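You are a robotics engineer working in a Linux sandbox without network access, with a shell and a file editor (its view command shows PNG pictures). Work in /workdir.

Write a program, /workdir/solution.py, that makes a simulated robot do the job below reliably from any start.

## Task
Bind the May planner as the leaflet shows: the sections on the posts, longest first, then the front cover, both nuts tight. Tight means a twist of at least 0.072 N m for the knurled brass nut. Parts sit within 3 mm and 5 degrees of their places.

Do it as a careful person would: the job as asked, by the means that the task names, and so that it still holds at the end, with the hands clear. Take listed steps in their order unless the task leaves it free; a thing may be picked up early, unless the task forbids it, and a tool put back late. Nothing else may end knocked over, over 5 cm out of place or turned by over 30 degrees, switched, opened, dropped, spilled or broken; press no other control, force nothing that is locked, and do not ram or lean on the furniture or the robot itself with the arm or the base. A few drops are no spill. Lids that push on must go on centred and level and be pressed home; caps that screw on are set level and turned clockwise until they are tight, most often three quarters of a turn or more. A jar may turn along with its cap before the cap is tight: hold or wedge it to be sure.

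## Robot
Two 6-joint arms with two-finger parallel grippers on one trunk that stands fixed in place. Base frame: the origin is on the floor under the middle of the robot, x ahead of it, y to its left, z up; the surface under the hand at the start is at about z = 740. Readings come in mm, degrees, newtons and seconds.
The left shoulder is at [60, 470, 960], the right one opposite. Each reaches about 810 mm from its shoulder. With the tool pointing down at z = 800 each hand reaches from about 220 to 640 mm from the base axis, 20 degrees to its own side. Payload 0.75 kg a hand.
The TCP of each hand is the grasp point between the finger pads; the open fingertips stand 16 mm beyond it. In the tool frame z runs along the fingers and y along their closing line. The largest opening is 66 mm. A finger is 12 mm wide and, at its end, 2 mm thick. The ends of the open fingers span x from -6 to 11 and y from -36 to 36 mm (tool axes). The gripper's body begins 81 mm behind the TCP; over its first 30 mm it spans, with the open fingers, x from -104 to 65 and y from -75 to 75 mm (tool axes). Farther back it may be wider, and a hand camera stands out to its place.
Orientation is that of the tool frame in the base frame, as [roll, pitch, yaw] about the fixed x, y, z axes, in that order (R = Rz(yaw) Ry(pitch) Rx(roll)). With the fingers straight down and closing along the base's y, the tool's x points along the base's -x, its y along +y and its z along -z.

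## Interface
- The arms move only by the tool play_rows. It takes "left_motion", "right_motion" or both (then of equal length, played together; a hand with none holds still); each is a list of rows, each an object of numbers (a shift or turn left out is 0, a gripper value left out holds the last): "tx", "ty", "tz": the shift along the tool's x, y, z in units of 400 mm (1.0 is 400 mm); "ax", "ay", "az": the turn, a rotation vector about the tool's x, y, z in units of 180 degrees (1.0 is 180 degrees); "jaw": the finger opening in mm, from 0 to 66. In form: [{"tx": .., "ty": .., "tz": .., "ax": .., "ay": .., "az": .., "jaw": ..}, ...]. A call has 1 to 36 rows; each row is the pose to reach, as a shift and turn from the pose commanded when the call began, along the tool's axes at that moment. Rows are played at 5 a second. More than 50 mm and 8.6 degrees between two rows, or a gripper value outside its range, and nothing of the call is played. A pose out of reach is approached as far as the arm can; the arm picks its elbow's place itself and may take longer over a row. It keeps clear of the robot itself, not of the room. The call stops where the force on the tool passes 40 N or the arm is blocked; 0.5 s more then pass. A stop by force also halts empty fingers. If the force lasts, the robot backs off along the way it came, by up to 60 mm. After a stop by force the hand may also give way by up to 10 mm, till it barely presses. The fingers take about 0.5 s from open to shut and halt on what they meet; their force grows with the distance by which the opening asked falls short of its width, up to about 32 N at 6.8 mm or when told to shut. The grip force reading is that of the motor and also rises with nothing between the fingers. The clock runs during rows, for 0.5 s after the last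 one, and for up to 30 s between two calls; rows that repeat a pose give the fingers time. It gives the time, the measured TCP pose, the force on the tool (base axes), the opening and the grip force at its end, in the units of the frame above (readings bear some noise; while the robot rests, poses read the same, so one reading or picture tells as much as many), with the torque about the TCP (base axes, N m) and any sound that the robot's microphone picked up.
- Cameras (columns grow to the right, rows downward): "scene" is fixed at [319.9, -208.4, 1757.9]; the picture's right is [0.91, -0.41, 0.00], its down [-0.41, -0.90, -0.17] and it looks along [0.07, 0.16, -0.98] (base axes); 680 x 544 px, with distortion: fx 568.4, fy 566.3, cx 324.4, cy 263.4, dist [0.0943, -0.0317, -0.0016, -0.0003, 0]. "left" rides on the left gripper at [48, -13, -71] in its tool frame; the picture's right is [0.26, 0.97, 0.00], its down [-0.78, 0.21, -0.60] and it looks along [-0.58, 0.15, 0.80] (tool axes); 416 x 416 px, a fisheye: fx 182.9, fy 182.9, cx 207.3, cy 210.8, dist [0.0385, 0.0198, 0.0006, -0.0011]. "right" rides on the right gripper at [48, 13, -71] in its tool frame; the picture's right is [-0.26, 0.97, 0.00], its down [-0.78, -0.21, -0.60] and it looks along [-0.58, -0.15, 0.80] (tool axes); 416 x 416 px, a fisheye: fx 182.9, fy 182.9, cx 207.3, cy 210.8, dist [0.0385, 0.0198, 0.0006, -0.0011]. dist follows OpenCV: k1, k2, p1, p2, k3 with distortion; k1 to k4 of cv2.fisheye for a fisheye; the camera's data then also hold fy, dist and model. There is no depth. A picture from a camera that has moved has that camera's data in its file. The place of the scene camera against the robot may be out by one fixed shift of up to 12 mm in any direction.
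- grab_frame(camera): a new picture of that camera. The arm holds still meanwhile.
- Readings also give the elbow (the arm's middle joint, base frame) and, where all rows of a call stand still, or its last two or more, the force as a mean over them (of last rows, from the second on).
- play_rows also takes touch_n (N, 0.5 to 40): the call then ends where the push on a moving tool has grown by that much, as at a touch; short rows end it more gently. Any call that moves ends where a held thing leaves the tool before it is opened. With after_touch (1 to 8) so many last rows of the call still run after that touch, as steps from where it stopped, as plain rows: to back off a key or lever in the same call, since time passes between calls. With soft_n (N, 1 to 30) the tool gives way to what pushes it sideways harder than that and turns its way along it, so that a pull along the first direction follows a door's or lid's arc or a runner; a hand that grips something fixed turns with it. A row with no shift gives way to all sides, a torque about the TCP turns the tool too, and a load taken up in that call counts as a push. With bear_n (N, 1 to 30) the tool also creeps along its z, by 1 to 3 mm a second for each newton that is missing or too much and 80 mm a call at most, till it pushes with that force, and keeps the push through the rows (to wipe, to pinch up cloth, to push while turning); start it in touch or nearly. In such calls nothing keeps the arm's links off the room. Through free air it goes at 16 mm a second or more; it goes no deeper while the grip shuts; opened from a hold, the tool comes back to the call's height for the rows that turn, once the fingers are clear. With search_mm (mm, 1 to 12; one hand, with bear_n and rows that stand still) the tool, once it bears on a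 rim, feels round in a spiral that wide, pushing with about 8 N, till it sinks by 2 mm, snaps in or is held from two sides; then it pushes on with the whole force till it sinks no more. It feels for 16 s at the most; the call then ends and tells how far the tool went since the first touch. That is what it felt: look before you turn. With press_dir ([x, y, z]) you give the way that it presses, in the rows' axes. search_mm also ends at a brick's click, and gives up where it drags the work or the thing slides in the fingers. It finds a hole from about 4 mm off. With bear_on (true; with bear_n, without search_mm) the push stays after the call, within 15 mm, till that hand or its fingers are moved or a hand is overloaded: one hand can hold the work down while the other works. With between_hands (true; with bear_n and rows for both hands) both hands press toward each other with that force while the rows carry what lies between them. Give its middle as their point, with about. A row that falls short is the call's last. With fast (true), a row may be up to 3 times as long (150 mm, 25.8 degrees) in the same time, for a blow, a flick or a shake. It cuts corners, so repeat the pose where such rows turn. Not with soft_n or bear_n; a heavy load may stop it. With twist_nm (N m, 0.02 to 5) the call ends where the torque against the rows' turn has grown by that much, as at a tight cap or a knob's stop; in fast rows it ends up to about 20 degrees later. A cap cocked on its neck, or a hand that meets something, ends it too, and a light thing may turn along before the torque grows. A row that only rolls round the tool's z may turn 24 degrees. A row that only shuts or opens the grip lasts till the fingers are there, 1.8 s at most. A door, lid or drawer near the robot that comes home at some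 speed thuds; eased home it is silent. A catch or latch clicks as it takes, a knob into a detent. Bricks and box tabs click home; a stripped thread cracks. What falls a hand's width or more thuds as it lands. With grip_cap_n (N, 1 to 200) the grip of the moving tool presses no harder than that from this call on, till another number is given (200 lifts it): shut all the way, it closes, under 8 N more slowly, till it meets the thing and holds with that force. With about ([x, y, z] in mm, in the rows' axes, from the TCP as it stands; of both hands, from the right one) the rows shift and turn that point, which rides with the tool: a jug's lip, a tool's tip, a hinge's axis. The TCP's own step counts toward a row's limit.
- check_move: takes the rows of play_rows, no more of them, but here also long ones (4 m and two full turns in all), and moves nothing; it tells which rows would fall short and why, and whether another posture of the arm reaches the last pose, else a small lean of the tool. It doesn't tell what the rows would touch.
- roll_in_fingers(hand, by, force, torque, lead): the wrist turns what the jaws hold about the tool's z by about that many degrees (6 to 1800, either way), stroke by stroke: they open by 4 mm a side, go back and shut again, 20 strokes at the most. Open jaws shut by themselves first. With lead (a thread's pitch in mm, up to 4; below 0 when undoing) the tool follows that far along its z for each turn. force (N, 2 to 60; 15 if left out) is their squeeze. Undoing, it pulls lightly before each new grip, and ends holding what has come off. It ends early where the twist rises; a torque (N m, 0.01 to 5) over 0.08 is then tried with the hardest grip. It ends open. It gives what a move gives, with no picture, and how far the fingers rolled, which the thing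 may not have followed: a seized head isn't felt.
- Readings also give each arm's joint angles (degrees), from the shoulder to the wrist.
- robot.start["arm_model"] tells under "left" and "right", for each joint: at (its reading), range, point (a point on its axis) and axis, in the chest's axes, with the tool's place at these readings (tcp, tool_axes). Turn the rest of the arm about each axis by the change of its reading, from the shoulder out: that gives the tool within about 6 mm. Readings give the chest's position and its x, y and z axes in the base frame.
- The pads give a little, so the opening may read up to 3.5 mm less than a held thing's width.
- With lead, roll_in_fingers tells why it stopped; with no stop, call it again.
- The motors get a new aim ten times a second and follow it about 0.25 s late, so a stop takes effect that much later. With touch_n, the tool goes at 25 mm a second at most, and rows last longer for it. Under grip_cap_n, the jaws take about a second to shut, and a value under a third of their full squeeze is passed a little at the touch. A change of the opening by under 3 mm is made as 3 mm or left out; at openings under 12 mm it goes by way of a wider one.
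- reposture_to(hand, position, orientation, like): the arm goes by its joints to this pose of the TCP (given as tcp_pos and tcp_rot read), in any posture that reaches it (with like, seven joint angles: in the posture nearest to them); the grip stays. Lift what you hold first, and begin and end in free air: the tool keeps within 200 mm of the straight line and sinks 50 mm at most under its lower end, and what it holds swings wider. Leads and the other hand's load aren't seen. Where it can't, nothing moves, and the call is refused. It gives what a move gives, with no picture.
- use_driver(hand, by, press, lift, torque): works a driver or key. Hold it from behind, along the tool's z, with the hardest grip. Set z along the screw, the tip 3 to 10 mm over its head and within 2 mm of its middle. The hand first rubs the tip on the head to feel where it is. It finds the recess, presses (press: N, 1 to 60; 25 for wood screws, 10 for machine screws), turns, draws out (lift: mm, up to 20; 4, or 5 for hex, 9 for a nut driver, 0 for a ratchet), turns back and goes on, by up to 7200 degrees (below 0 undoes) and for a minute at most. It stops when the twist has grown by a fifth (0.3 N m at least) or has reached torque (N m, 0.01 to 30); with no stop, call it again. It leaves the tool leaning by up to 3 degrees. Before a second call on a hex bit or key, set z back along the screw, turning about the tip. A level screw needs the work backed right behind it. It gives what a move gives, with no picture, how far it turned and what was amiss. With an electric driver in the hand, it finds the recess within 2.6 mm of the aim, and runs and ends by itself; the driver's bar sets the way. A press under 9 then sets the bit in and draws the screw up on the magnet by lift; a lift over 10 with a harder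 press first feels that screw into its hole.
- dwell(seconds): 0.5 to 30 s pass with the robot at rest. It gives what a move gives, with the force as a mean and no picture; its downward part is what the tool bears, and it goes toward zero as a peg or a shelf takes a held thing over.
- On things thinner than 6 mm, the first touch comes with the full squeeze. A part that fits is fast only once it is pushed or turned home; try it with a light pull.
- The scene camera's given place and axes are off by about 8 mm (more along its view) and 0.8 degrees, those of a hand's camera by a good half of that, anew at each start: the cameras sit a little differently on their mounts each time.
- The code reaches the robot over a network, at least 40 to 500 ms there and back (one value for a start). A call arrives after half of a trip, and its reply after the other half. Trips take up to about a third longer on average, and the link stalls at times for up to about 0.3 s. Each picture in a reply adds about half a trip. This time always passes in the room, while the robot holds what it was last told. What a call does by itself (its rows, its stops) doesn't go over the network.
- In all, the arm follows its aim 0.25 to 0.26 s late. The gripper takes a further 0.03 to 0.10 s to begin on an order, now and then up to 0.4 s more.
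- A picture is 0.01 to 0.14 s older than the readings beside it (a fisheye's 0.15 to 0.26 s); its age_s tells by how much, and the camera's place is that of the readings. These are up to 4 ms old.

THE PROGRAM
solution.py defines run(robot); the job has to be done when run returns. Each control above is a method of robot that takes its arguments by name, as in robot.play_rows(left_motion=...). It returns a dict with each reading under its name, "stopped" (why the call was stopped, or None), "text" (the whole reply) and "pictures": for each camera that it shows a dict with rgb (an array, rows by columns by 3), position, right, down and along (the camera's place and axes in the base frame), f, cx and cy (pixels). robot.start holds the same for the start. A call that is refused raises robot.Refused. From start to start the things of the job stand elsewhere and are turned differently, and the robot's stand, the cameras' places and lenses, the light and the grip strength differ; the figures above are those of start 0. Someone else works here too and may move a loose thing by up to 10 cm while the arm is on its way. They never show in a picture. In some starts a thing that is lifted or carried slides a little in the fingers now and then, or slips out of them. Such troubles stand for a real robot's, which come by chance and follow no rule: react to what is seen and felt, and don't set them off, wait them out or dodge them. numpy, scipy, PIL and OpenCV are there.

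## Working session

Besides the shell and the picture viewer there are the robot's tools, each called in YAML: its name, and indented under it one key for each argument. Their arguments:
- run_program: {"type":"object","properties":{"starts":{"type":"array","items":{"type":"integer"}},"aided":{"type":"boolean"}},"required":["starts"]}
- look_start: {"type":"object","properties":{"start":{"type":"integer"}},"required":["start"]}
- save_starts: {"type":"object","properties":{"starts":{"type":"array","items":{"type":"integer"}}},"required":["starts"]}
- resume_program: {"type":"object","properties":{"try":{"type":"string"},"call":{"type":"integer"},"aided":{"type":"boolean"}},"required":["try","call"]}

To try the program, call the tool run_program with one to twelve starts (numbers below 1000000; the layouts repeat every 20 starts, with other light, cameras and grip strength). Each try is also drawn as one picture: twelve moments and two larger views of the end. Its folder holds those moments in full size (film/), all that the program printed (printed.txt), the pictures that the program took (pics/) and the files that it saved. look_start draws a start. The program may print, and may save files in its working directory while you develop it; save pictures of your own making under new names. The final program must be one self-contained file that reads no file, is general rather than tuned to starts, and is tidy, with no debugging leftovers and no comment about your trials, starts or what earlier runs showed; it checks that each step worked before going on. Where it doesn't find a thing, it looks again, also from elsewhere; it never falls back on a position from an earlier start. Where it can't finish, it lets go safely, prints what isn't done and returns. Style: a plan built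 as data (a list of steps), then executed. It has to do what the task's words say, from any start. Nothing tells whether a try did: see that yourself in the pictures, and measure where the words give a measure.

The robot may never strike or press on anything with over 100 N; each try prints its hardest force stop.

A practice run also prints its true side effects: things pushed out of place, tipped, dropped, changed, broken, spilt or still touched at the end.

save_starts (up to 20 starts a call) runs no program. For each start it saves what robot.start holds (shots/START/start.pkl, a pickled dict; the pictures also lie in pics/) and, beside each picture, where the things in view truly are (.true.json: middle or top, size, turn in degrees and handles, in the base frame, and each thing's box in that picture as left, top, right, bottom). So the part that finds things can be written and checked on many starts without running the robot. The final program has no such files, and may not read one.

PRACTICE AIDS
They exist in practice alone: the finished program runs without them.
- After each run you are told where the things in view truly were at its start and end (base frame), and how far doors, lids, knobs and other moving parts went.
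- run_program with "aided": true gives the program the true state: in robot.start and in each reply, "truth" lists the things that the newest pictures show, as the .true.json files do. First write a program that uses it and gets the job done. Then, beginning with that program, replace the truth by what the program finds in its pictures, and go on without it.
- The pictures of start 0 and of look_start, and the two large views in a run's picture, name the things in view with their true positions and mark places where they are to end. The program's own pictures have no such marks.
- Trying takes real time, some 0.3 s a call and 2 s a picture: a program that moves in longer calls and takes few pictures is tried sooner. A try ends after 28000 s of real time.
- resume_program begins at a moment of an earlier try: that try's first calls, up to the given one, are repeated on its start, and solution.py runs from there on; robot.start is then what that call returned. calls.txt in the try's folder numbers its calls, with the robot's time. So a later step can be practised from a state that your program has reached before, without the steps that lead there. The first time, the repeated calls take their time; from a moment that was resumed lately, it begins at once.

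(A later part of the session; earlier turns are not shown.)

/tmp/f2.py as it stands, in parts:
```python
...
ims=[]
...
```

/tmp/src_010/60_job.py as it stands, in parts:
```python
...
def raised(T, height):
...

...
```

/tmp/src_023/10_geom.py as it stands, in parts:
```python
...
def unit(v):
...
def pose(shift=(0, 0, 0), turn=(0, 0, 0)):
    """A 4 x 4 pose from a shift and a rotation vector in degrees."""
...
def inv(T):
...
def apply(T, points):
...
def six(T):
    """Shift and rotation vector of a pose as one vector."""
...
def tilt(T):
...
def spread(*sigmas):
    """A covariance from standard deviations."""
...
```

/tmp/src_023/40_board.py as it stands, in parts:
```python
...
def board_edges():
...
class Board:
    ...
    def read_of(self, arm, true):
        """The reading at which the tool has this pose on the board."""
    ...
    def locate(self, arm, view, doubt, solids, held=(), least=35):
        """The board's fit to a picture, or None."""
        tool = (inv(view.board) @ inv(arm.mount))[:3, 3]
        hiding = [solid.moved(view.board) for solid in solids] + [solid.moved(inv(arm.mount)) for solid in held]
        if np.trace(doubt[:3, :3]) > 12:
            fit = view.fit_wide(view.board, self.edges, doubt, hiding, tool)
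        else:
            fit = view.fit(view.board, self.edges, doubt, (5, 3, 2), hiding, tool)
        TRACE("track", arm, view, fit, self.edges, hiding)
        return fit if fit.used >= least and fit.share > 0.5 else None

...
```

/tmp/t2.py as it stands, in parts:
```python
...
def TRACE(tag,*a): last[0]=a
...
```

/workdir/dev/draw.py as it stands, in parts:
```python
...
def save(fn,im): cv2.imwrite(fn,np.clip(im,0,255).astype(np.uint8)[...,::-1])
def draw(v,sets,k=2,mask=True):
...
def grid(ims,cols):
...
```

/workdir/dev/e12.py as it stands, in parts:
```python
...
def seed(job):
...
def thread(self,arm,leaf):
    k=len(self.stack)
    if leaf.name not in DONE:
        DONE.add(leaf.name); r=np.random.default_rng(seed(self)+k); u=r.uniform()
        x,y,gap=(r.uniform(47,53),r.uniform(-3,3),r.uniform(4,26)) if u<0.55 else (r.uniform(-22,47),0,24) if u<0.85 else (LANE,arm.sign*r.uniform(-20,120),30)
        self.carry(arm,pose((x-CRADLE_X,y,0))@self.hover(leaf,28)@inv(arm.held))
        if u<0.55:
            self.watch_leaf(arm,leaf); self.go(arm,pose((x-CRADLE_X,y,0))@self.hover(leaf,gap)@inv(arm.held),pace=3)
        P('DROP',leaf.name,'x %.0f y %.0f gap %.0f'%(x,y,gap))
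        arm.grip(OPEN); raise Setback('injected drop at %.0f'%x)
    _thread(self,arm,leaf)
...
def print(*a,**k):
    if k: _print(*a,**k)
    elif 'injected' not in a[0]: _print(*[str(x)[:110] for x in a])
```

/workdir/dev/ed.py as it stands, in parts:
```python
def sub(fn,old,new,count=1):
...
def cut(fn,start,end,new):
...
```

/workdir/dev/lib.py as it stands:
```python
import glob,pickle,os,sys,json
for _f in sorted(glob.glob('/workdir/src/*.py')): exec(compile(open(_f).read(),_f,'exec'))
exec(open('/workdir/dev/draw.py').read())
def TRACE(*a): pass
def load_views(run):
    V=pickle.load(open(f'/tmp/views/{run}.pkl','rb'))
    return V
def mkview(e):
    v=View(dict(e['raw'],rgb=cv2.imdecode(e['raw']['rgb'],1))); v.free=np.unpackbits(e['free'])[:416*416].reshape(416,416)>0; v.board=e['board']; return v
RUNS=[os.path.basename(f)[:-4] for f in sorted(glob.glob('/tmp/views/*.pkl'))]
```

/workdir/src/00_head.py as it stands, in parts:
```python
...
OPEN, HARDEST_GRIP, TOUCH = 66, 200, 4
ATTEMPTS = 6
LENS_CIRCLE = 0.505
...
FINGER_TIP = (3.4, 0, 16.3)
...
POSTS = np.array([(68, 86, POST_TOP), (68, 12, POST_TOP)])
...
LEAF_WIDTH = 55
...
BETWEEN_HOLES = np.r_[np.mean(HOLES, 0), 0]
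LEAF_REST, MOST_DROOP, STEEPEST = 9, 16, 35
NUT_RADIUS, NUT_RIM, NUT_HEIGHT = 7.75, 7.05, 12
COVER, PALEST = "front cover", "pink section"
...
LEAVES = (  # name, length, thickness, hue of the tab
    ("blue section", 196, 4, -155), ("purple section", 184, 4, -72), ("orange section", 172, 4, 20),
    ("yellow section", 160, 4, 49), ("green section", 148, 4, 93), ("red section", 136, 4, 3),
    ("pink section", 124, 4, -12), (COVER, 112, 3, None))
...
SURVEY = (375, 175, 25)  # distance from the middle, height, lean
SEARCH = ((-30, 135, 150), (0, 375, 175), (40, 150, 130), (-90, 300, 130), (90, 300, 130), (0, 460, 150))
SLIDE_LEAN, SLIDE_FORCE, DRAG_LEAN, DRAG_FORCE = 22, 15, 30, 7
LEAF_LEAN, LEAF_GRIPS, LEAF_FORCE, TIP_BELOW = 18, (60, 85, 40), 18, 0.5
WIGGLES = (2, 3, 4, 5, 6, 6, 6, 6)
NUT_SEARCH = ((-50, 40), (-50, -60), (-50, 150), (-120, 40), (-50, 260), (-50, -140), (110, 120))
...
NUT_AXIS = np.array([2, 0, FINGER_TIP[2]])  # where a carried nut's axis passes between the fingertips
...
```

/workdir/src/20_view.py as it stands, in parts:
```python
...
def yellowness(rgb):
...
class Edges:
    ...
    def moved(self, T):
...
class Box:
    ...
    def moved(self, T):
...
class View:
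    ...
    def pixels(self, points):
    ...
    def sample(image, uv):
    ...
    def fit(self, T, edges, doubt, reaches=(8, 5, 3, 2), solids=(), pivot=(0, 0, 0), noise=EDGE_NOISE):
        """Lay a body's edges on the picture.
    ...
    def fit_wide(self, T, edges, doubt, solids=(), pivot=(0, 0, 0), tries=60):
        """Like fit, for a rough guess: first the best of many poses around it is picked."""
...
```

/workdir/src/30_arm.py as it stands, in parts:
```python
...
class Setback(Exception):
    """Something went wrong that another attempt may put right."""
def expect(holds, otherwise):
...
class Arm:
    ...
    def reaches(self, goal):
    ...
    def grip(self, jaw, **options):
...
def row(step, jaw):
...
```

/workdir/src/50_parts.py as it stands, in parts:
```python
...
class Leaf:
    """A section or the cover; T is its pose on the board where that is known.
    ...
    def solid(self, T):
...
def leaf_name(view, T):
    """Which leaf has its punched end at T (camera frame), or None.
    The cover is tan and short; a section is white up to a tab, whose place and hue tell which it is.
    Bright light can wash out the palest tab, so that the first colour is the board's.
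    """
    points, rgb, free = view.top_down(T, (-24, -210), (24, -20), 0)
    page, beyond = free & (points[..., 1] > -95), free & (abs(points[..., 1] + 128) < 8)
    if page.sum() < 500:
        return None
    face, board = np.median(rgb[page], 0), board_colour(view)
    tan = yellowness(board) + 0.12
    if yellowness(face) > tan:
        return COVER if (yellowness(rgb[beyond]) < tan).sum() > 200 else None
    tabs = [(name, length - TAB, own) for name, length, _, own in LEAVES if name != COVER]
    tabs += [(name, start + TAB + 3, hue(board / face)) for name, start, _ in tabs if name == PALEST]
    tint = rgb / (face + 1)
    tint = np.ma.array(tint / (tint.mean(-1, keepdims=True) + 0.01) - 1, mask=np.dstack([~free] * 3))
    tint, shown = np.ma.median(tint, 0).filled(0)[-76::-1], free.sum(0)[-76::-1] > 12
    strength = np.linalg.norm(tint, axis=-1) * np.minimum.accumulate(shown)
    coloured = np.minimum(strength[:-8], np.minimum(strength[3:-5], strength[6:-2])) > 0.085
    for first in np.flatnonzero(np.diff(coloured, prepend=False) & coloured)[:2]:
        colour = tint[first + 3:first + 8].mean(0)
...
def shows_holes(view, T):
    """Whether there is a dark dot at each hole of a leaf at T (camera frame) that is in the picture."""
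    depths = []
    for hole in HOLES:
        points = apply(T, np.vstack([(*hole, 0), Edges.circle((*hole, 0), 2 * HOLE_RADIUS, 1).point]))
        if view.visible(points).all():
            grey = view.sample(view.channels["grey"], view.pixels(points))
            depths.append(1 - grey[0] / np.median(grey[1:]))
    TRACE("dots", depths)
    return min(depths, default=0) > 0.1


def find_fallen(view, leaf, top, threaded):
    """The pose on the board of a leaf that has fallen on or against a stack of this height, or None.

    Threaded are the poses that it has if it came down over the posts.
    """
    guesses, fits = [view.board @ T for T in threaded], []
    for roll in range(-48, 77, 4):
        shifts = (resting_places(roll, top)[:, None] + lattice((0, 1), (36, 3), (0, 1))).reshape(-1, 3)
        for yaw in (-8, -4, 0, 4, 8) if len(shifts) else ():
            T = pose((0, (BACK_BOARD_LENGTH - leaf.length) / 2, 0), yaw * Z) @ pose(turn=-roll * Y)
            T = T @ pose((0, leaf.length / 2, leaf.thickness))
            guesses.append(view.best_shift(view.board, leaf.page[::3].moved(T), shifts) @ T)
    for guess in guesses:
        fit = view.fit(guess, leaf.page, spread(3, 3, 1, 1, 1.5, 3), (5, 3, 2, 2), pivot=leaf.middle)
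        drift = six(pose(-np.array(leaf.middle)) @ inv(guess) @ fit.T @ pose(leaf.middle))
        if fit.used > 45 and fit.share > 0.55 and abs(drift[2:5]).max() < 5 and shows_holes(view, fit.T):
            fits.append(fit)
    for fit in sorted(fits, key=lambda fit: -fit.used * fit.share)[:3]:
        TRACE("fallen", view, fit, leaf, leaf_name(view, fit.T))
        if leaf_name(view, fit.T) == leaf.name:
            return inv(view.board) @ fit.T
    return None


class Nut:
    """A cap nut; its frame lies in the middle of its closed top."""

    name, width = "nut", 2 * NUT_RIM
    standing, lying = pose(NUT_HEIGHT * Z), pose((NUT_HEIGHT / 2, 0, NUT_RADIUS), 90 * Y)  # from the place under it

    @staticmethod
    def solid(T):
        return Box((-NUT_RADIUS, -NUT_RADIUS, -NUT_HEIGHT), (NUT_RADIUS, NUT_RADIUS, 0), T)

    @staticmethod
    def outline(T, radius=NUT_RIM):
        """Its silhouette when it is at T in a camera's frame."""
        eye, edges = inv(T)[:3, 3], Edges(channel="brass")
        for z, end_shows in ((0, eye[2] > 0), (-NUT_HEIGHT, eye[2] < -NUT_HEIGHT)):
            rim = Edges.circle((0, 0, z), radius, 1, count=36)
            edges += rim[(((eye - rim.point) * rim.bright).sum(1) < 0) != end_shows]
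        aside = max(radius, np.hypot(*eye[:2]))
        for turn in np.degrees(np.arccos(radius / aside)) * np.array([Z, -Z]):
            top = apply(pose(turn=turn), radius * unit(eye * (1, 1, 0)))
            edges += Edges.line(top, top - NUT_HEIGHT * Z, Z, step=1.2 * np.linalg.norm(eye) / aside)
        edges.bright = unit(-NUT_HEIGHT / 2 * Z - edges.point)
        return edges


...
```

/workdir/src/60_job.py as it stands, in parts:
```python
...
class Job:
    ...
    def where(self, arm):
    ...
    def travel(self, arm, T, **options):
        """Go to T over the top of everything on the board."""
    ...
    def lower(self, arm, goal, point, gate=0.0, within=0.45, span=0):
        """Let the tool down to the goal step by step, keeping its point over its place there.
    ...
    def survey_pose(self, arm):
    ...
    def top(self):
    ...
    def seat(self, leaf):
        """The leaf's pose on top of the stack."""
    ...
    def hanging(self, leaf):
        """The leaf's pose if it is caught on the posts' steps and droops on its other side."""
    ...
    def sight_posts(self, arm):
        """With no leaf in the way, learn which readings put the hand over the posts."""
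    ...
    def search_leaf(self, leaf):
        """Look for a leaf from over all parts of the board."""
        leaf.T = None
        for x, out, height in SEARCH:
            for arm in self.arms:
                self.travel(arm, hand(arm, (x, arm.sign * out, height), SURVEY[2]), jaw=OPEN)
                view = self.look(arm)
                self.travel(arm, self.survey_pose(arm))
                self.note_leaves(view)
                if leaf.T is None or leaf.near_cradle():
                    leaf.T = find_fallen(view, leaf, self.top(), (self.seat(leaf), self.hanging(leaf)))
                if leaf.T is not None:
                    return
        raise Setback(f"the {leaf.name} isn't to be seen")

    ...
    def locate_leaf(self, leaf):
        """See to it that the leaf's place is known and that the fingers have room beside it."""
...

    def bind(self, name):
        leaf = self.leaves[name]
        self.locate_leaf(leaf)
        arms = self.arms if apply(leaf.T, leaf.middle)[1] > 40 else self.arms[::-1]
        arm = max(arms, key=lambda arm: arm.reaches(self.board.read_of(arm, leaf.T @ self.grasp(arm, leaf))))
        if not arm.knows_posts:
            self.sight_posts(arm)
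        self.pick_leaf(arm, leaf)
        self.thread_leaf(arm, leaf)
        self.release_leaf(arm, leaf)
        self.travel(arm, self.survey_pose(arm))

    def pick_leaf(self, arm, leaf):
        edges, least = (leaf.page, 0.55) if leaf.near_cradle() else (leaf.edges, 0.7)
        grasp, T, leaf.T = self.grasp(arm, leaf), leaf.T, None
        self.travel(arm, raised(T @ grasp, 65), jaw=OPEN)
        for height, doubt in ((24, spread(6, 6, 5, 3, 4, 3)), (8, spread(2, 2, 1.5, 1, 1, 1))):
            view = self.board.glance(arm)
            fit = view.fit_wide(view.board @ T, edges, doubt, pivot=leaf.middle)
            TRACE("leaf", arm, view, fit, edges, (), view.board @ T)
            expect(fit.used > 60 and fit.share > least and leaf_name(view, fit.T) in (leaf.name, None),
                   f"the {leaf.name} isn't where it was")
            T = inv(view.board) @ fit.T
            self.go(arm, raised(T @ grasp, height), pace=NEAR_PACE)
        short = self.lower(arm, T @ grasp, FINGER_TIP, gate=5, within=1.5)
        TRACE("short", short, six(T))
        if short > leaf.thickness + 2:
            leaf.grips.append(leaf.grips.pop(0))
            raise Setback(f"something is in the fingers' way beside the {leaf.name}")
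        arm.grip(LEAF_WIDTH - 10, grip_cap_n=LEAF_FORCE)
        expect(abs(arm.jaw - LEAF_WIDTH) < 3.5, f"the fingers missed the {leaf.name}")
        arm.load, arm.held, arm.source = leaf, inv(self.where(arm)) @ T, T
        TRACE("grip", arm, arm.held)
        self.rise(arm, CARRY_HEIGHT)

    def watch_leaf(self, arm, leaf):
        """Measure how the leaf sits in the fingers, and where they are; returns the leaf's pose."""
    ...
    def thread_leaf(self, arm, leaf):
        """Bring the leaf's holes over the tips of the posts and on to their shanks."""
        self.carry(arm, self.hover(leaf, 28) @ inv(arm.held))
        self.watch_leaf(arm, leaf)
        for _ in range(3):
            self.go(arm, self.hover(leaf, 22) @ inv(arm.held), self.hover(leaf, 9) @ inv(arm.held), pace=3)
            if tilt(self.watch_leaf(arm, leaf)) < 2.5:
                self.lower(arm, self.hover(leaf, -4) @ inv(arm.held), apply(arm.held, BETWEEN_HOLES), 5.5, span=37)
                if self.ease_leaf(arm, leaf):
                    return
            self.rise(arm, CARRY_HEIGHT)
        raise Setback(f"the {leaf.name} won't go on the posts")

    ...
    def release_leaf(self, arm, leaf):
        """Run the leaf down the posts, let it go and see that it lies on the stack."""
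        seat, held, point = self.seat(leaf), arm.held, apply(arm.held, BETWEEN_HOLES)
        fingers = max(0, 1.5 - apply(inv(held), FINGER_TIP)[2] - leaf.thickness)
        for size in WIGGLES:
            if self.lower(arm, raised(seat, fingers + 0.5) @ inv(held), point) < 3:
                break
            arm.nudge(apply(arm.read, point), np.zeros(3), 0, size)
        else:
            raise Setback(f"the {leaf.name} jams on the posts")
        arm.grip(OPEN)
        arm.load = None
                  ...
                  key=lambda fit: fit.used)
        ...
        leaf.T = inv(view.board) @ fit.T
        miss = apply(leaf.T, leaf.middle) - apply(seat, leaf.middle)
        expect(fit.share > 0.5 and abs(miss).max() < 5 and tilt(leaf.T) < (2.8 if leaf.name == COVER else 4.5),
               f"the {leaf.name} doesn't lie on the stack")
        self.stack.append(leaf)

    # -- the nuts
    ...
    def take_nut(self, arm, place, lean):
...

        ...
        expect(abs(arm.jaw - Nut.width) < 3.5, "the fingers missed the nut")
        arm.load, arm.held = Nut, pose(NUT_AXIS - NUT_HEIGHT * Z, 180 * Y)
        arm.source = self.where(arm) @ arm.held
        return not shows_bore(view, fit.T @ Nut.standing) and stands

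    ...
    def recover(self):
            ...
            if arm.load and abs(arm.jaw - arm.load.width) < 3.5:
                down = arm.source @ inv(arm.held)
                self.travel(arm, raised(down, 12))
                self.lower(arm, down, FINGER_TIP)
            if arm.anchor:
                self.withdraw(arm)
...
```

```bash
cd /workdir && grep -B12 -A3 "steps farther" runs/027_start5/dbg.txt | cut -c1-160; N=$(grep "steps farther" runs/027_start5/dbg.txt | sed 's/\[\([0-9]*\).*/\1/'); python dev/calls.py 027_start5 $((N-6)) $((N+3)) right | cut -c1-230; for s in 0 20; do python dev/views.py 027_start$s > /dev/null 2>&1 & done; wait; for s in 37 32; do python dev/views.py 027_start$s > /dev/null 2>&1 & done; wait; for s in 2 5; do python dev/views.py 027_start$s > /dev/null 2>&1 & done; wait
python - <<'EOF'
exec(open('/workdir/dev/lib.py').read())
V={e['n']:e for e in load_views('027_start20')}
save('/tmp/m.png',grid([draw(mkview(V[n]),[(apply(f[1],Leaf('a',184,4).page.point),(255,0,0)) for f in V[n]['fits'] if f[0]=='leaf'],1,False) for n in (34,35,36,37,40,41,46,47) if n in V],4))
EOF
```

```text
[104/24] leaf right 200/201 0.16 inn [-0.3  0.1  0.2 -0.1 -0.   0.2] sig [0.  0.1 0.1 0.1 0.3 0. ]
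[105/24]   low [-0.2  0.   8.4] yaw -0.06 push 0.0 lag 0.0
[106/24]   low [0.3 0.5 5. ] yaw -0.06 push 0.6 lag 0.0
[107/24]   low [0.1 0.2 3.3] yaw 0.10 push 1.5 lag 0.0
[108/24]   low [0.5 0.3 2.3] yaw 0.16 push 1.2 lag 0.5
[109/24]   low [0.5 0.3 1.1] yaw 0.16 push 1.4 lag 0.7
[110/24]   low [1.4 0.6 1.3] yaw 0.11 push 0.8 lag 1.8
[111/24]   low [0.6 0.4 0.1] yaw 0.00 push 0.6 lag 1.5
[111/24] short 0.07039149208421058 [ 50.52 100.24  20.33   0.1    0.56   0.13]
[112/24] grip 54.5 [   0.   -67.1    9.5 -117.3 -117.2  -18.7]
[116/25] held right 185/191 0.16 inn [-0.  -1.6  1.3 14.  -0.1 -0.1] sig [0.  0.1 0.1 0.  0.2 0. ]
[116/25] track right 85/112 0.15 at [50. 32. 98.] inn [-0.3  0.1  0.3  0.1 -0.  -0.1] sig [0.3 0.6 0.2]
[116/25] SETBACK row 9 steps farther than a row can; nothing moved
[118/25] SETBACK a place is out of the arm's reach
[120/26] track left 178/310 0.12 at [-34. 136. 149.] inn [-0.3  0.3 -0.3 -0.  -0.  -0. ] sig [0.2 0.1 0.1]
[123/27] track right 200/309 0.23 at [ -26. -130.  157.] inn [ 0.2 -1.2 -0.4 -0.4 -0.8 -0.8] sig [0.2 0.2 0.1]
110 play n2 t[-0.47 -0.22  1.06] a[ 0.07 -0.05  0.11] jaw  -> [456.3, -11.6, 774.8] [-177.9, -15.5, 88.7] F [-1.3, -0.9, 0.8] T 0.0 w 66.0 
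111 play n2 t[-0.67 -0.61  1.15] a[ 0.18 -0.1   0.11] jaw  -> [455.6, -11.9, 773.6] [-177.6, -15.5, 88.5] F [-1.4, -0.6, 0.6] T 0.01 w 66.0 
112 play n6 t[0. 0. 0.] a[0. 0. 0.] jaw45.0 {'grip_cap_n': 18} -> [454.9, -11.0, 773.1] [-177.6, -15.5, 88.5] F [-0.9, -1.2, 2.4] T -0.01 w 54.5 
113 play n3 t[ 11.32   2.91 -25.97] a[-0.98  1.   -0.26] jaw  -> [454.6, -11.7, 781.5] [-177.3, -15.2, 88.4] F [1.6, 2.1, -2.1] T 0.07 w 54.5 
114 play n6 t[ 12.43  -1.79 -44.79] a[-0.01 -0.01  0.01] jaw  -> [454.8, -12.1, 827.1] [-177.3, -14.8, 88.3] F [1.3, 2.0, -1.4] T 0.01 w 54.5 
115 play n14 t[-1.26 -2.63  1.59] a[ 0.03 -0.21 -0.39] jaw  -> [455.3, -12.9, 841.6] [-178.4, -15.9, 88.7] F [-3.9, -3.3, -0.6] T -0.04 w 54.5 
116 grab_frame
117 play   -> [455.6, -12.8, 841.7] [-178.4, -15.9, 88.7] F [-3.3, -3.6, -0.9] T -0.05 w 54.5 
118 play   -> [456.0, -12.4, 841.9] [-178.4, -15.9, 88.7] F [-3.1, -3.2, -0.5] T -0.03 w 54.5 
119 play   -> [456.4, -12.3, 841.9] [-178.5, -15.9, 88.7] F [-2.8, -2.8, -0.6] T -0.08 w 54.5 
```

View /tmp/m.png

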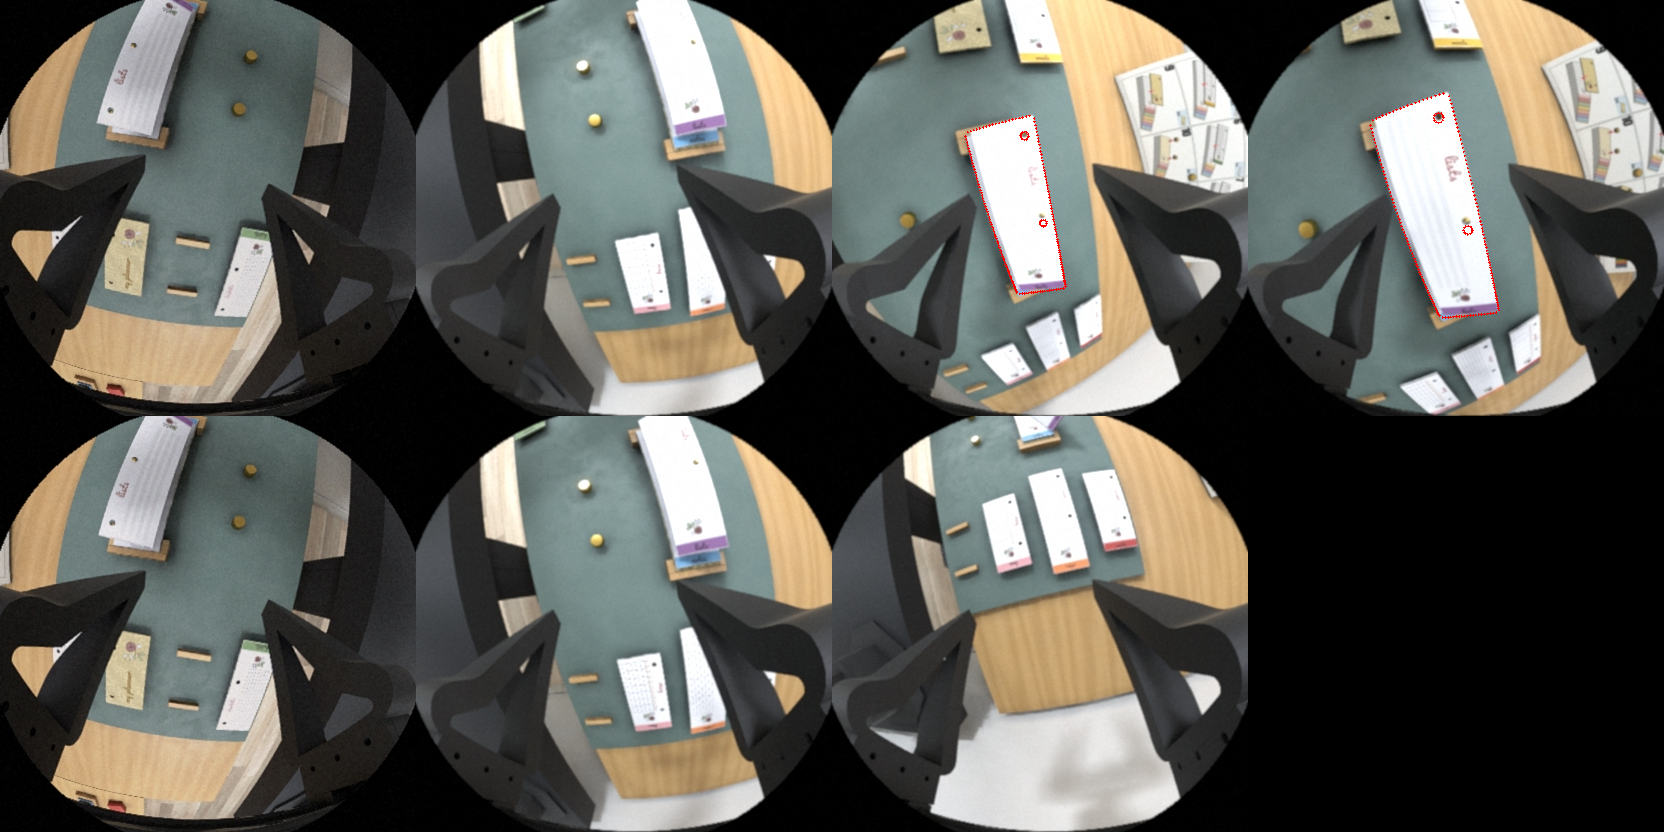

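```bash
cd /workdir && cat > /tmp/ed3.py <<'EOF'
exec(open('/workdir/dev/ed.py').read())
sub('00_head.py','SEARCH = ((-30, 135, 150), (0, 375, 175), (40, 150, 130), (-90, 300, 130), (90, 300, 130), (0, 460, 150))',
 'SEARCH = ((15, 70, 150), (-40, 135, 150), (0, 375, 175), (90, 110, 130), (-90, 300, 130), (90, 300, 130), (0, 460, 150))')
sub('00_head.py','ATTEMPTS = 6','ATTEMPTS = 8')
sub('50_parts.py','''    tan = yellowness(board) + 0.12
    if yellowness(face) > tan:
        return COVER if (yellowness(rgb[beyond]) < tan).sum() > 200 else None
''','''    if yellowness(face) > yellowness(board) + 0.12:
        return COVER if (np.linalg.norm(unit(rgb[beyond]) - unit(face), axis=-1) > 0.13).sum() > 200 else None
''')
cut('50_parts.py','    for fit in sorted(fits, key=lambda fit: -fit.used * fit.share)[:3]:','\n\nclass Nut','''    if not fits:
        return None
    best = max(fits, key=lambda fit: fit.used * fit.share)
    TRACE("fallen", view, best, leaf, leaf_name(view, best.T))
    return inv(view.board) @ best.T if leaf_name(view, best.T) == leaf.name else None
''')
sub('60_job.py','''    @staticmethod
    def grasp(arm, leaf):''','''    def seated(self, leaf):
        miss = apply(leaf.T, leaf.middle) - apply(self.seat(leaf), leaf.middle)
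        return abs(miss).max() < 5 and tilt(leaf.T) < (2.8 if leaf.name == COVER else 4.5)

    @staticmethod
    def grasp(arm, leaf):''')
sub('60_job.py','''        miss = apply(leaf.T, leaf.middle) - apply(seat, leaf.middle)
        expect(fit.share > 0.5 and abs(miss).max() < 5 and tilt(leaf.T) < (2.8 if leaf.name == COVER else 4.5),
               f"the {leaf.name} doesn't lie on the stack")
        self.stack.append(leaf)
''','''        expect(fit.share > 0.5 and self.seated(leaf), f"the {leaf.name} doesn't lie on the stack")
''')
cut('60_job.py','    def bind(','    def pick_leaf','''    def bind(self, name):
        leaf = self.leaves[name]
        self.locate_leaf(leaf)
        if not self.seated(leaf):
            arms = self.arms if apply(leaf.T, leaf.middle)[1] > 40 else self.arms[::-1]
            arm = max(arms, key=lambda arm: arm.reaches(self.board.read_of(arm, leaf.T @ self.grasp(arm, leaf))))
            if not arm.knows_posts:
                self.sight_posts(arm)
            self.pick_leaf(arm, leaf)
            self.thread_leaf(arm, leaf)
            self.release_leaf(arm, leaf)
            self.travel(arm, self.survey_pose(arm))
        self.stack.append(leaf)

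''')
cut('60_job.py','        if short > leaf.thickness + 2:','        TRACE("grip"','''        if short < 9:
            arm.grip(LEAF_WIDTH - 10, grip_cap_n=LEAF_FORCE)
        if abs(arm.jaw - LEAF_WIDTH) > 3.5:
            leaf.grips.append(leaf.grips.pop(0))
            raise Setback(f"the fingers didn't get round the {leaf.name}")
        arm.load, arm.held, arm.source = leaf, inv(self.where(arm)) @ T, self.where(arm)
''')
sub('60_job.py','''        arm.load, arm.held = Nut, pose(NUT_AXIS - NUT_HEIGHT * Z, 180 * Y)
        arm.source = self.where(arm) @ arm.held
''','''        arm.load, arm.held, arm.source = Nut, pose(NUT_AXIS - NUT_HEIGHT * Z, 180 * Y), self.where(arm)
''')
sub('60_job.py','''                down = arm.source @ inv(arm.held)
                self.travel(arm, raised(down, 12))
                self.lower(arm, down, FINGER_TIP)
''','''                self.travel(arm, raised(arm.source, 15))
                self.lower(arm, arm.source, FINGER_TIP)
''')
sub('60_job.py','''        self.watch_leaf(arm, leaf)
        for _ in range(3):
''','''        expect(abs(self.watch_leaf(arm, leaf)[2, 1]) < np.sin(np.radians(MOST_PITCH)), f"the {leaf.name} hangs askew")
        for _ in range(3):
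''')
sub('00_head.py','LEAF_REST, MOST_DROOP, STEEPEST = 9, 16, 35','LEAF_REST, MOST_DROOP = 9, 17')
sub('00_head.py','WIGGLES =','STEEPEST, MOST_PITCH = 35, 11  # of a leaf that one hand can take, and that it can thread\nWIGGLES =')
EOF
python /tmp/ed3.py; cat /tmp/t2.py | head -30; grep -h "held " runs/023_*/dbg.txt runs/027_*/dbg.txt | sed 's/.*inn \[//; s/\].*//' | awk '{a=$4<0?-$4:$4; if(a>4) printf "%s ",$4}'
```

```text
exec(open('/workdir/dev/lib.py').read())
np.set_printoptions(precision=2,suppress=True,linewidth=200)
D={n:[] for n,*_ in LEAVES}; last=[None]
def TRACE(tag,*a): last[0]=a
head=Leaf("",300,4).edges; head=head[head.point[:,1]>-108]; head.channel="grey"
for run_ in RUNS:
    V=load_views(run_); ref=dict([e for e in V if e['step']==4][0]['leaves']); first=5 if run_[:3]=='020' else 4
    cases=[]
    for e in [e for e in V if e['step']==3][-2:]:
        for name,T in ref.items():
            if T is not None and (e['side']=='left')==(T[1,3]>0): cases.append((e,name,e['board']@T,'far'))
    for e in V:
        for tag,T,u,s,n in e['fits']:
            if tag in('leaf','held') and u>0.7*s and first<=e['step']<first+8: cases.append((e,LEAVES[e['step']-first][0],T,tag))
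    for e,name,T,kind in cases:
        if kind=='held': continue
        v=mkview(e); fit=v.fit(T,head,spread(3,3,4,1,1,3),(6,4,3,2),pivot=(0,-50,0)); last[0]=None
        got=leaf_name(v,fit.T)
        if got!=name: print(run_,e['n'],e['side'],kind,name,'->',got,last[0])
        if last[0]: D[name].append(last[0])
for n,L,*_ in LEAVES[:-1]: print(n,L,np.percentile(D[n],(0,3,50,97,100),axis=0).T.ravel())
4.7 4.3 14. 
```

```bash
cd /workdir && cat > /tmp/ed4.py <<'EOF'
exec(open('/workdir/dev/ed.py').read())
sub('60_job.py','''        expect(abs(self.watch_leaf(arm, leaf)[2, 1]) < np.sin(np.radians(MOST_PITCH)), f"the {leaf.name} hangs askew")
''','''        self.watch_leaf(arm, leaf)
''')
sub('00_head.py','STEEPEST, MOST_PITCH = 35, 11  # of a leaf that one hand can take, and that it can thread\n','')
sub('00_head.py','LEAF_REST, MOST_DROOP = 9, 17','LEAF_REST, MOST_DROOP, STEEPEST = 9, 17, 35')
EOF
python /tmp/ed4.py
sed -i "s/^for run_ in RUNS:/for run_ in [r for r in RUNS if r[:3] in('023','027')]:/; s/^for n,L.*//" /tmp/t2.py; timeout 500 python /tmp/t2.py | cut -c1-120 | tail -20; python /tmp/f2.py "[('027_start37',[153,154,157]),('027_start32',[144,145,148]),('027_start20',[34,35,36,37,40,41]),('027_start0',[38,147,176,177]),('027_start5',[20,124,134])]"
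```

```text
023_start20 14 left leaf blue section -> None None
023_start26 14 left leaf blue section -> None None
023_start26 64 left leaf front cover -> None None
023_start29 14 left leaf blue section -> None None
023_start34 14 left leaf blue section -> None None
023_start35 16 left leaf blue section -> None None
023_start39 14 left leaf blue section -> None None
027_start0 14 left leaf blue section -> None None
027_start2 16 left leaf blue section -> None None
027_start20 14 left leaf blue section -> None None
027_start20 21 left leaf blue section -> None None
027_start20 36 right leaf purple section -> None (np.int64(170), np.float64(-79.00261224448884))
027_start20 37 right leaf purple section -> None (np.int64(172), np.float64(-74.67351892537862))
start37 153 l fron   126/148 0.13 [48. 40. 53.] [  0. -12.  -0.] fron -> True 1.6s
start37 154 r fron -> False 1.4s
start37 157 l fron   114/146 0.27 [50. 40. 51.] [-0. -5. -0.] fron -> True 1.5s
start32 144 l fron   111/147 0.18 [47. 43. 52.] [ -0. -15.  -0.] fron -> True 1.4s
start32 145 r fron -> False 1.4s
start32 148 l fron   120/145 0.22 [48. 43. 53.] [  0. -11.   0.] fron -> True 1.5s
start20 34 l purp   144/167 0.16 [52. 34. 45.] [  3. -19.  -1.] None -> False 1.6s
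start20 35 r purp   97/143 0.25 [43. 34. 46.] [ -1. -33.  -1.] purp -> True 1.7s
start20 36 r purp -> False 1.8s
start20 37 r purp -> False 1.7s
start20 40 l purp   139/164 0.21 [52. 34. 45.] [  3. -19.  -1.] None -> False 1.6s
start20 41 r purp   142/147 0.22 [43. 35. 47.] [  3. -20.  -0.] purp -> True 1.5s
start0 38 l purp   104/170 0.56 [47. 38. 44.] [ -6. -34.  -2.] None -> False 1.5s
start0 147 l pink   139/142 0.15 [50. 37. 43.] [-0.  0. -0.] pink -> True 1.5s
start0 176 l fron   136/147 0.20 [55. 45. 52.] [ -1. -19.  -0.] fron -> True 1.5s
start0 177 l fron -> False 1.4sTraceback (most recent call last):
  File "/tmp/f2.py", line 14, in <module>
    V=load_views(run)
  File "<string>", line 6, in load_views
FileNotFoundError: [Errno 2] No such file or directory: '/tmp/views/027_start5.pkl'
```

```bash
cd /workdir && cat > /tmp/f4.py <<'EOF'
exec(open('/workdir/dev/lib.py').read())
def TRACE(tag,*a):
    if tag=='dots': print('dots',np.round(a[0],2))
class J(Job):
    def __init__(s,e):
        s.leaves={n:Leaf(n,l,t) for n,l,t,_ in LEAVES}; s.stack=[s.leaves[n] for n in e['stack']]
ims=[]
for run,ns in [('027_start20',[35,36,37,41]),('027_start0',[38,39,177]),('027_start37',[154])]:
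    V={e['n']:e for e in load_views(run)}
    for n in ns:
        if n not in V: continue
        j=J(V[n]); leaf=j.leaves[LEAVES[len(j.stack)][0]]; v=mkview(V[n]); g=v.board@j.hanging(leaf)
        fit=v.fit(g,leaf.page,spread(3,3,1,1,1.5,3),(5,3,2,2),pivot=leaf.middle); T=inv(v.board)@fit.T
        print(run,n,[f[0] for f in V[n]['fits']],fit.used,fit.seen,six(pose(-np.array(leaf.middle))@inv(g)@fit.T@pose(leaf.middle)).round(1),end=' '); shows_holes(v,fit.T)
        ims.append(draw(v,[(apply(g,leaf.page.point),(0,0,255)),(apply(fit.T,leaf.page.point),(255,0,0))],2,False)[0:480,200:680])
save('/tmp/m.png',grid(ims,4))
EOF
python /tmp/f4.py
```

```text
027_start20 35 ['track'] 100 145 [-6.4 -0.7  2.8 -0.  -2.4 -1.2] dots [0.06]
027_start20 36 ['leaf'] 134 195 [ 3.7 -1.7  3.7  3.  -0.3 -3.9] dots [-0.  0.]
027_start20 37 ['leaf'] 38 182 [ 3.4 -4.1 -0.2  3.7 -1.  -1.3] dots [-0. -0.]
027_start20 41 ['track'] 142 147 [-6.6 -0.1  4.9  2.6 -3.1 -0.7] dots [0.33]
027_start0 38 ['track'] 135 168 [-4.5  4.2  7.5 -1.6 -1.1 -0.4] dots [0.58 0.58]
027_start0 39 ['track'] 128 150 [-3.9  5.8  7.7  0.1 -2.5  0. ] dots [0.58]
027_start0 177 ['leaf'] 27 150 [ 3.9  1.9 -0.5  0.2 -1.8  6.8] dots [ 0.01 -0.07]
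027_start37 154 ['track'] 22 71 [ 5.1 -6.4 -0.1  0.4 -0.4  0. ] dots [-0.]
```

View /tmp/m.png

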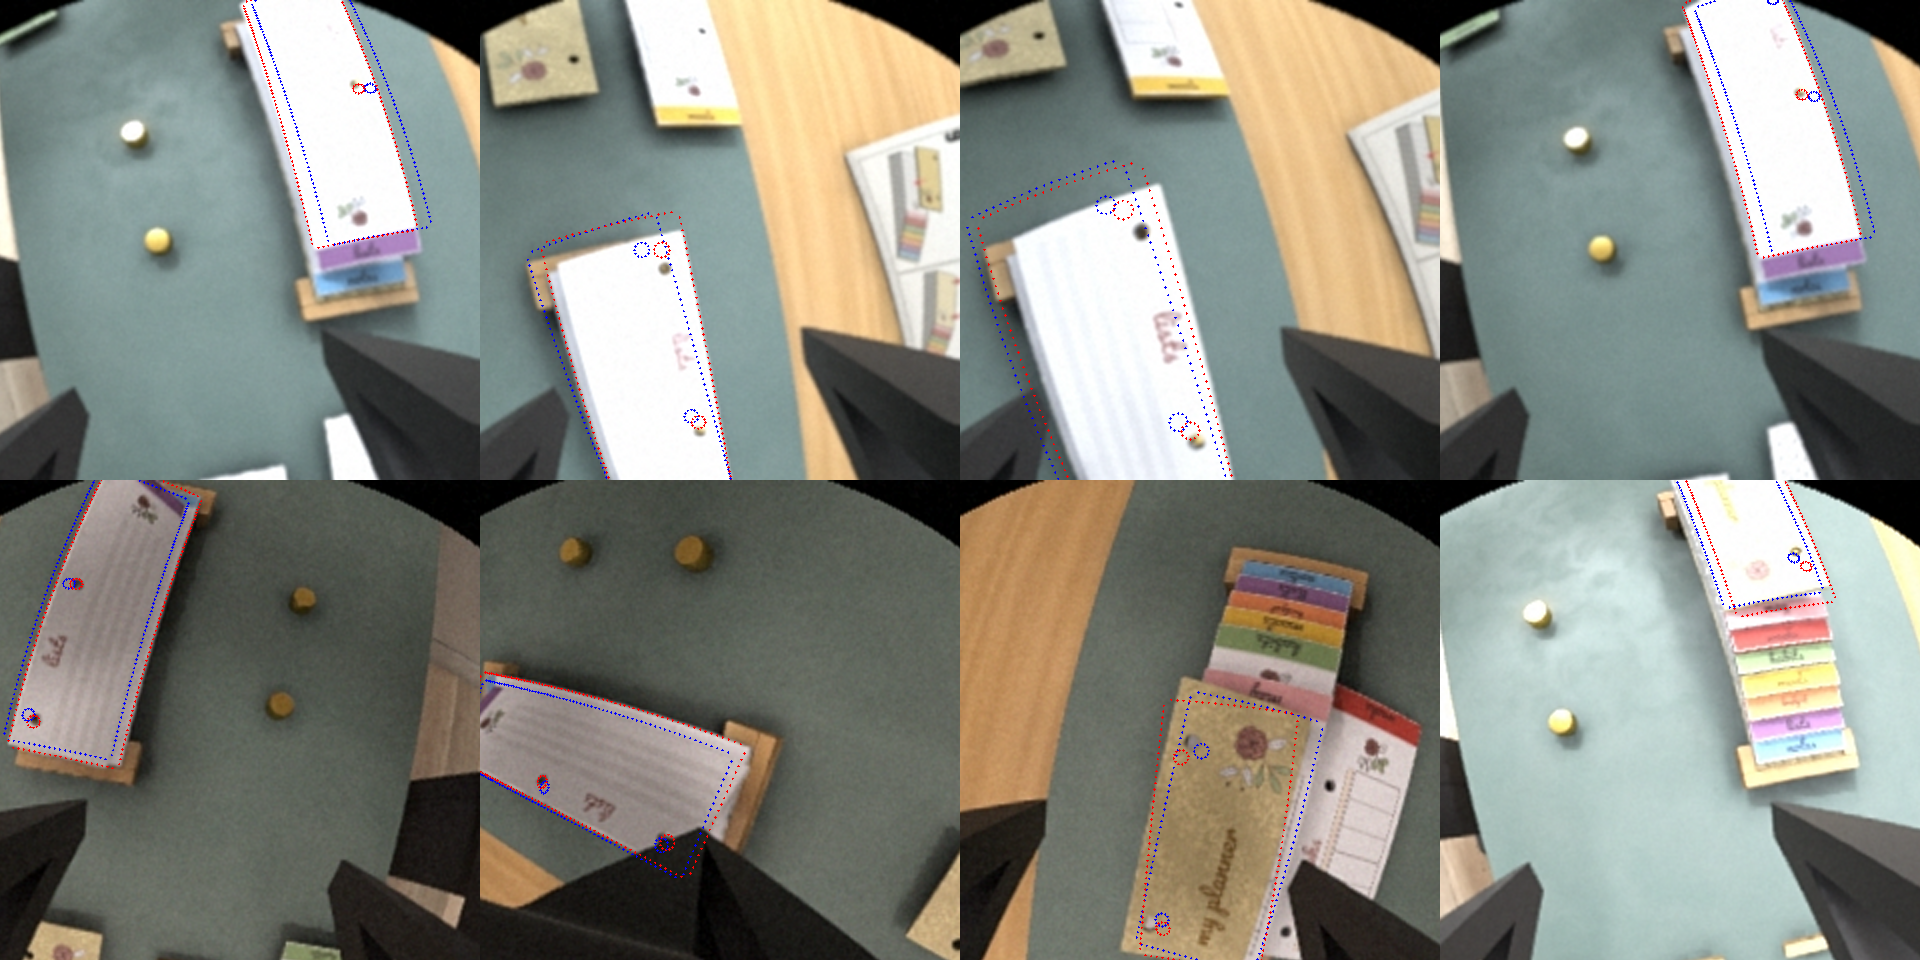

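```bash
cd /workdir && cat > /tmp/f5.py <<'EOF'
exec(open('/workdir/dev/lib.py').read())
ims=[]; E=board_edges()
V={e['n']:e for e in load_views('027_start20')}
for n in (40,41,42):
    e=V[n]; v=mkview(e); print(n,[(f[0],f[2],f[3]) for f in e['fits']],inv(v.board)[:3,3], six(e['leaves']['blue section']))
    ims.append(draw(v,[(apply(v.board,E.point),(255,0,0)),(apply(v.board,POSTS),(0,0,255)),(apply(v.board@pose((50,100,19)),Leaf('a',196,4).edges.point),(0,200,0))],2,False)[0:520,100:700])
save('/tmp/m.png',grid(ims,3))
EOF
python /tmp/f5.py; grep -E "/(3[2-7]|4[01])\] track" runs/027_start20/dbg.txt
```

```text
40 [('track', 128, 146)] [-15.99 131.79 225.9 ] [ 50.34 100.34  19.95   0.09   0.19   0.35]
41 [('track', 135, 225)] [ -34.73 -107.95  227.84] [ 50.34 100.34  19.95   0.09   0.19   0.35]
42 [('leaf', 162, 194)] [ 40.58  59.62 202.35] [ 50.34 100.34  19.95   0.09   0.19   0.35]
[142/33] track left 84/110 0.21 at [ -5. 372. 179.] inn [ 4.4  8.5 -0.8  0.1  0.  -0.2] sig [0.7 0.4 0.4]
[142/33] track right 99/118 0.13 at [   6. -390.  166.] inn [ 1.4 10.1 -0.6 -0.4 -0.2 -0. ] sig [0.8 0.3 0.3]
[144/34] track left 152/178 0.15 at [-27. 137. 143.] inn [-0.1  0.   0.2 -0.  -0.  -0. ] sig [0.2 0.2 0.1]
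[147/35] track right 180/276 0.28 at [ -47. -129.  148.] inn [-7.5 -8.5 -6.1 -0.7 -2.4  1.2] sig [0.3 0.1 0.1]
[171/40] track left 128/146 0.16 at [-27. 143. 145.] inn [-0.1  0.2 -0.  -0.  -0.  -0. ] sig [0.2 0.2 0.1]
[174/41] track right 135/225 0.25 at [ -48. -123.  149.] inn [ 0.1  0.2  0.   0.1  0.  -0.1] sig [0.4 0.1 0.1]
```

View /tmp/m.png

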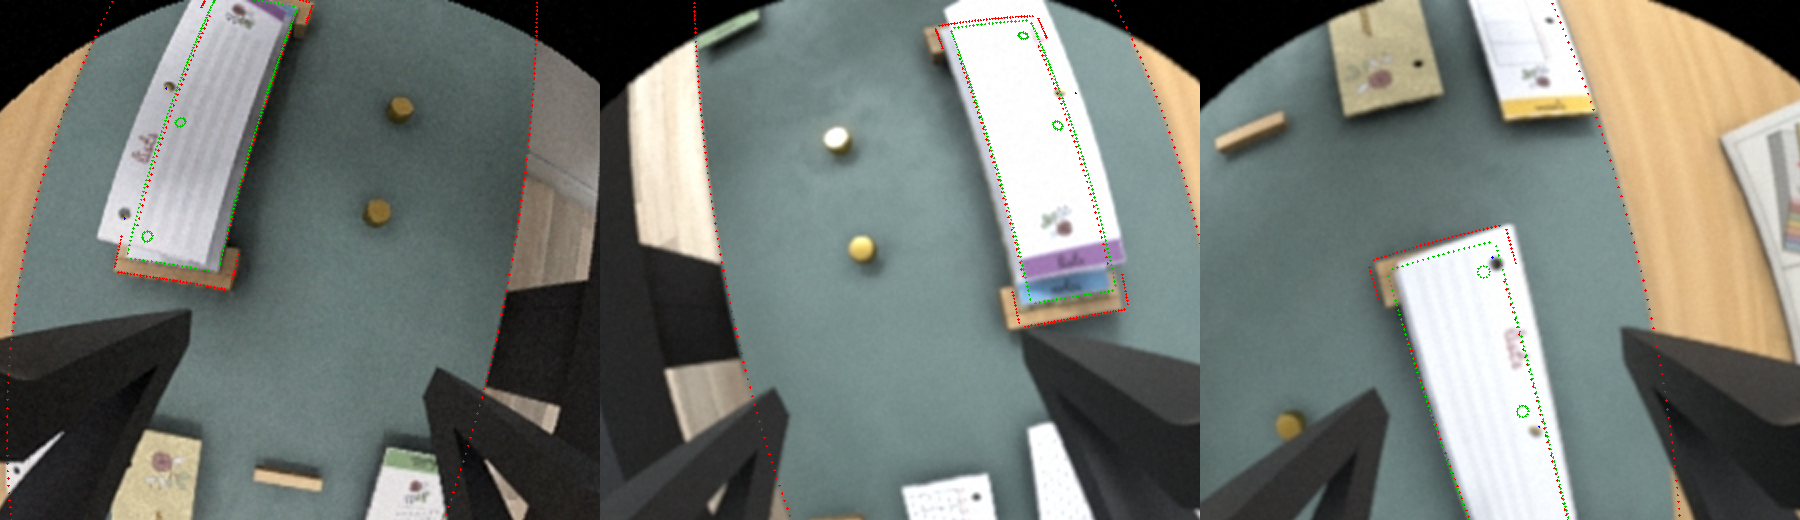

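```bash
cd /workdir && cat > /tmp/b1.py <<'EOF'
exec(open('/workdir/dev/lib.py').read())
E=board_edges(); tot=0; low=0
for run in [r for r in RUNS if r[:3] in('027','025')]:
    for e in load_views(run):
        f=[f for f in e['fits'] if f[0]=='track']
        if not f or any(g[0] in('held','seated','nutfit') for g in e['fits']): continue
        f=f[-1]; tot+=1
        if f[2]/max(1,f[3])>0.75: continue
        low+=1
        v=mkview(e); L={n:Leaf(n,l,t) for n,l,t,_ in LEAVES}
        sol=[L[n].solid(T).moved(v.board) for n,T in e['leaves'].items() if T is not None]
        tool=(inv(v.board)@inv(e['mount']))[:3,3]
        base=v.fit(v.board,E,spread(1,1,1,.3,.3,.3),(2,),sol,tool)
        g=v.fit_wide(v.board,E,spread(7,7,5,2,2,2),sol,tool,tries=150)
        d=apply(inv(v.board)@g.T,(50,40,20))-(50,40,20)
        if np.linalg.norm(d)>2 and g.used*g.share>base.used*base.share: print(run,e['n'],e['side'],tool.round(0),f'{f[2]}/{f[3]} -> {g.used}/{g.seen}',d.round(1))
print(tot,low)
EOF
timeout 550 python /tmp/b1.py
```

```text
025_start37 32 right [   1. -104.  115.] 102/146 -> 58/73 [-2.9 -1.6  0.4]
027_start0 60 left [-11. 373. 175.] 78/106 -> 78/106 [-1.9 -0.   0.7]
027_start20 35 right [ -47. -129.  148.] 180/276 -> 186/257 [-7.5  0.   0.3]
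027_start20 41 right [ -48. -123.  149.] 135/225 -> 168/252 [-6.8 -0.1  0.8]
027_start20 49 right [ -49. -121.  148.] 125/233 -> 179/251 [-7.3 -0.1  0.9]
027_start20 63 right [ -46. -126.  144.] 136/233 -> 190/245 [-8.1  0.   0.9]
027_start20 68 left [-89. 298. 135.] 61/83 -> 71/93 [ 1.3 -2.9  5.7]
027_start20 77 right [ -46. -126.  148.] 143/238 -> 198/253 [-8. -0.  1.]
027_start37 20 right [  26. -119.  108.] 73/103 -> 57/58 [-2.5  0.1  0.7]
798 58
```

```bash
cd /workdir && python - <<'EOF'
exec(open('/workdir/dev/ed.py').read())
sub('40_board.py','fit = view.fit_wide(view.board, self.edges, doubt, hiding, tool)','fit = view.fit_wide(view.board, self.edges, doubt, hiding, tool, tries=150)')
sub('50_parts.py','''            grey = view.sample(view.channels["grey"], view.pixels(points))
            depths.append(1 - grey[0] / np.median(grey[1:]))
''','''            rgb = view.sample(view.rgb, view.pixels(points))
            depths.append(max(1 - rgb[0] / (np.median(rgb[1:], 0) + 1)))
''')
s=open('dev/e12.py').read()
s=s.replace("seed(self)+k)","seed(self)+k+100)").replace("r.uniform(47,53),r.uniform(-3,3),r.uniform(4,26)) if u<0.55 else (r.uniform(-22,47),0,24) if u<0.85","50+r.normal(0,1.5),r.normal(0,1.5),r.uniform(2,26)) if u<0.7 else (r.uniform(-22,47),0,24) if u<0.95").replace("if u<0.55:","if u<0.7:")
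s=s.replace("if 'injected' not in a[0]","if 'injected' not in a[0] and 'left the tool' not in a[0]").replace("[:110]","[14:90]")
open('dev/e12.py','w').write(s)
EOF
cat > dev/drops.sh <<'EOF'
for d in "$@"; do echo == $d; grep -E "DROP|fallen|short|SETBACK" runs/$d/dbg.txt | awk 'BEGIN{p=0} /DROP/{p=1} p' | grep -v injected | sed -e 's/ section//; s/front cover/cover/; s/  */ /g; s/short \([-0-9]*\.[0-9]\)[0-9]*.*/s\1/; s/stopped in row.*/slip/; s/\[[0-9]*\//[/; s/^\[[0-9]*\] s/s/; s/fallen //; s/\.\([] ]\)/\1/g' | cut -c1-70 | tr '\n' ';' | sed 's/;\(\[[0-9]*\] DROP\)/\n\1/g'; echo; done
EOF
python /tmp/f2.py "[('025_start0',[32,51]),('025_start2',[29]),('025_start8',[88]),('027_start37',[153]),('027_start32',[144]),('027_start20',[34,52]),('027_start0',[38,147,176])]" && python dev/build.py - - dev/e12.py && python dev/smoke.py 50
```

```text
start0 32 l purp   168/192 0.15 [49. 35. 22.] [0. 1. 0.] blue -> False 1.8s
start0 51 l yell   144/174 0.15 [29. 38. 33.] [ 1.  1. -2.] yell -> True 1.9s
start2 29 l purp   146/195 0.17 [34. 38. 25.] [ 1.  0. -4.] purp -> True 1.9s
start8 88 l pink   122/143 0.24 [49. 39. 42.] [-0.  2. -0.] red  -> False 1.6s
start37 153 l fron   126/148 0.13 [48. 40. 53.] [  0. -12.  -0.] fron -> True 1.6s
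start32 144 l fron   111/147 0.18 [47. 43. 52.] [ -0. -15.  -0.] fron -> True 1.7s
start20 34 l purp   144/167 0.16 [52. 34. 45.] [  3. -19.  -1.] None -> False 1.7s
start20 52 l purp   131/194 0.20 [50. 35. 21.] [ 1. -0.  0.] None -> False 1.6s
start0 38 l purp   104/170 0.56 [47. 38. 44.] [ -6. -34.  -2.] None -> False 1.6s
start0 147 l pink   139/142 0.15 [50. 37. 43.] [-0.  0. -0.] pink -> True 1.7s
start0 176 l fron   136/147 0.20 [55. 45. 52.] [ -1. -19.  -0.] fron -> True 1.8s
smoke ok
```

```bash
cd /workdir && python - <<'EOF'
exec(open('/workdir/dev/ed.py').read())
sub('60_job.py','''        leaf.T = None
        for x, out, height in SEARCH:''','''        leaf.T, threaded = None, (self.seat(leaf), self.hanging(leaf), raised(self.hanging(leaf), 6))
        for x, out, height in SEARCH:''')
sub('60_job.py','self.top(), (self.seat(leaf), self.hanging(leaf)))','self.top(), threaded)')
EOF
python dev/build.py - - dev/e12.py && python dev/smoke.py 50
```

```text
smoke ok
```

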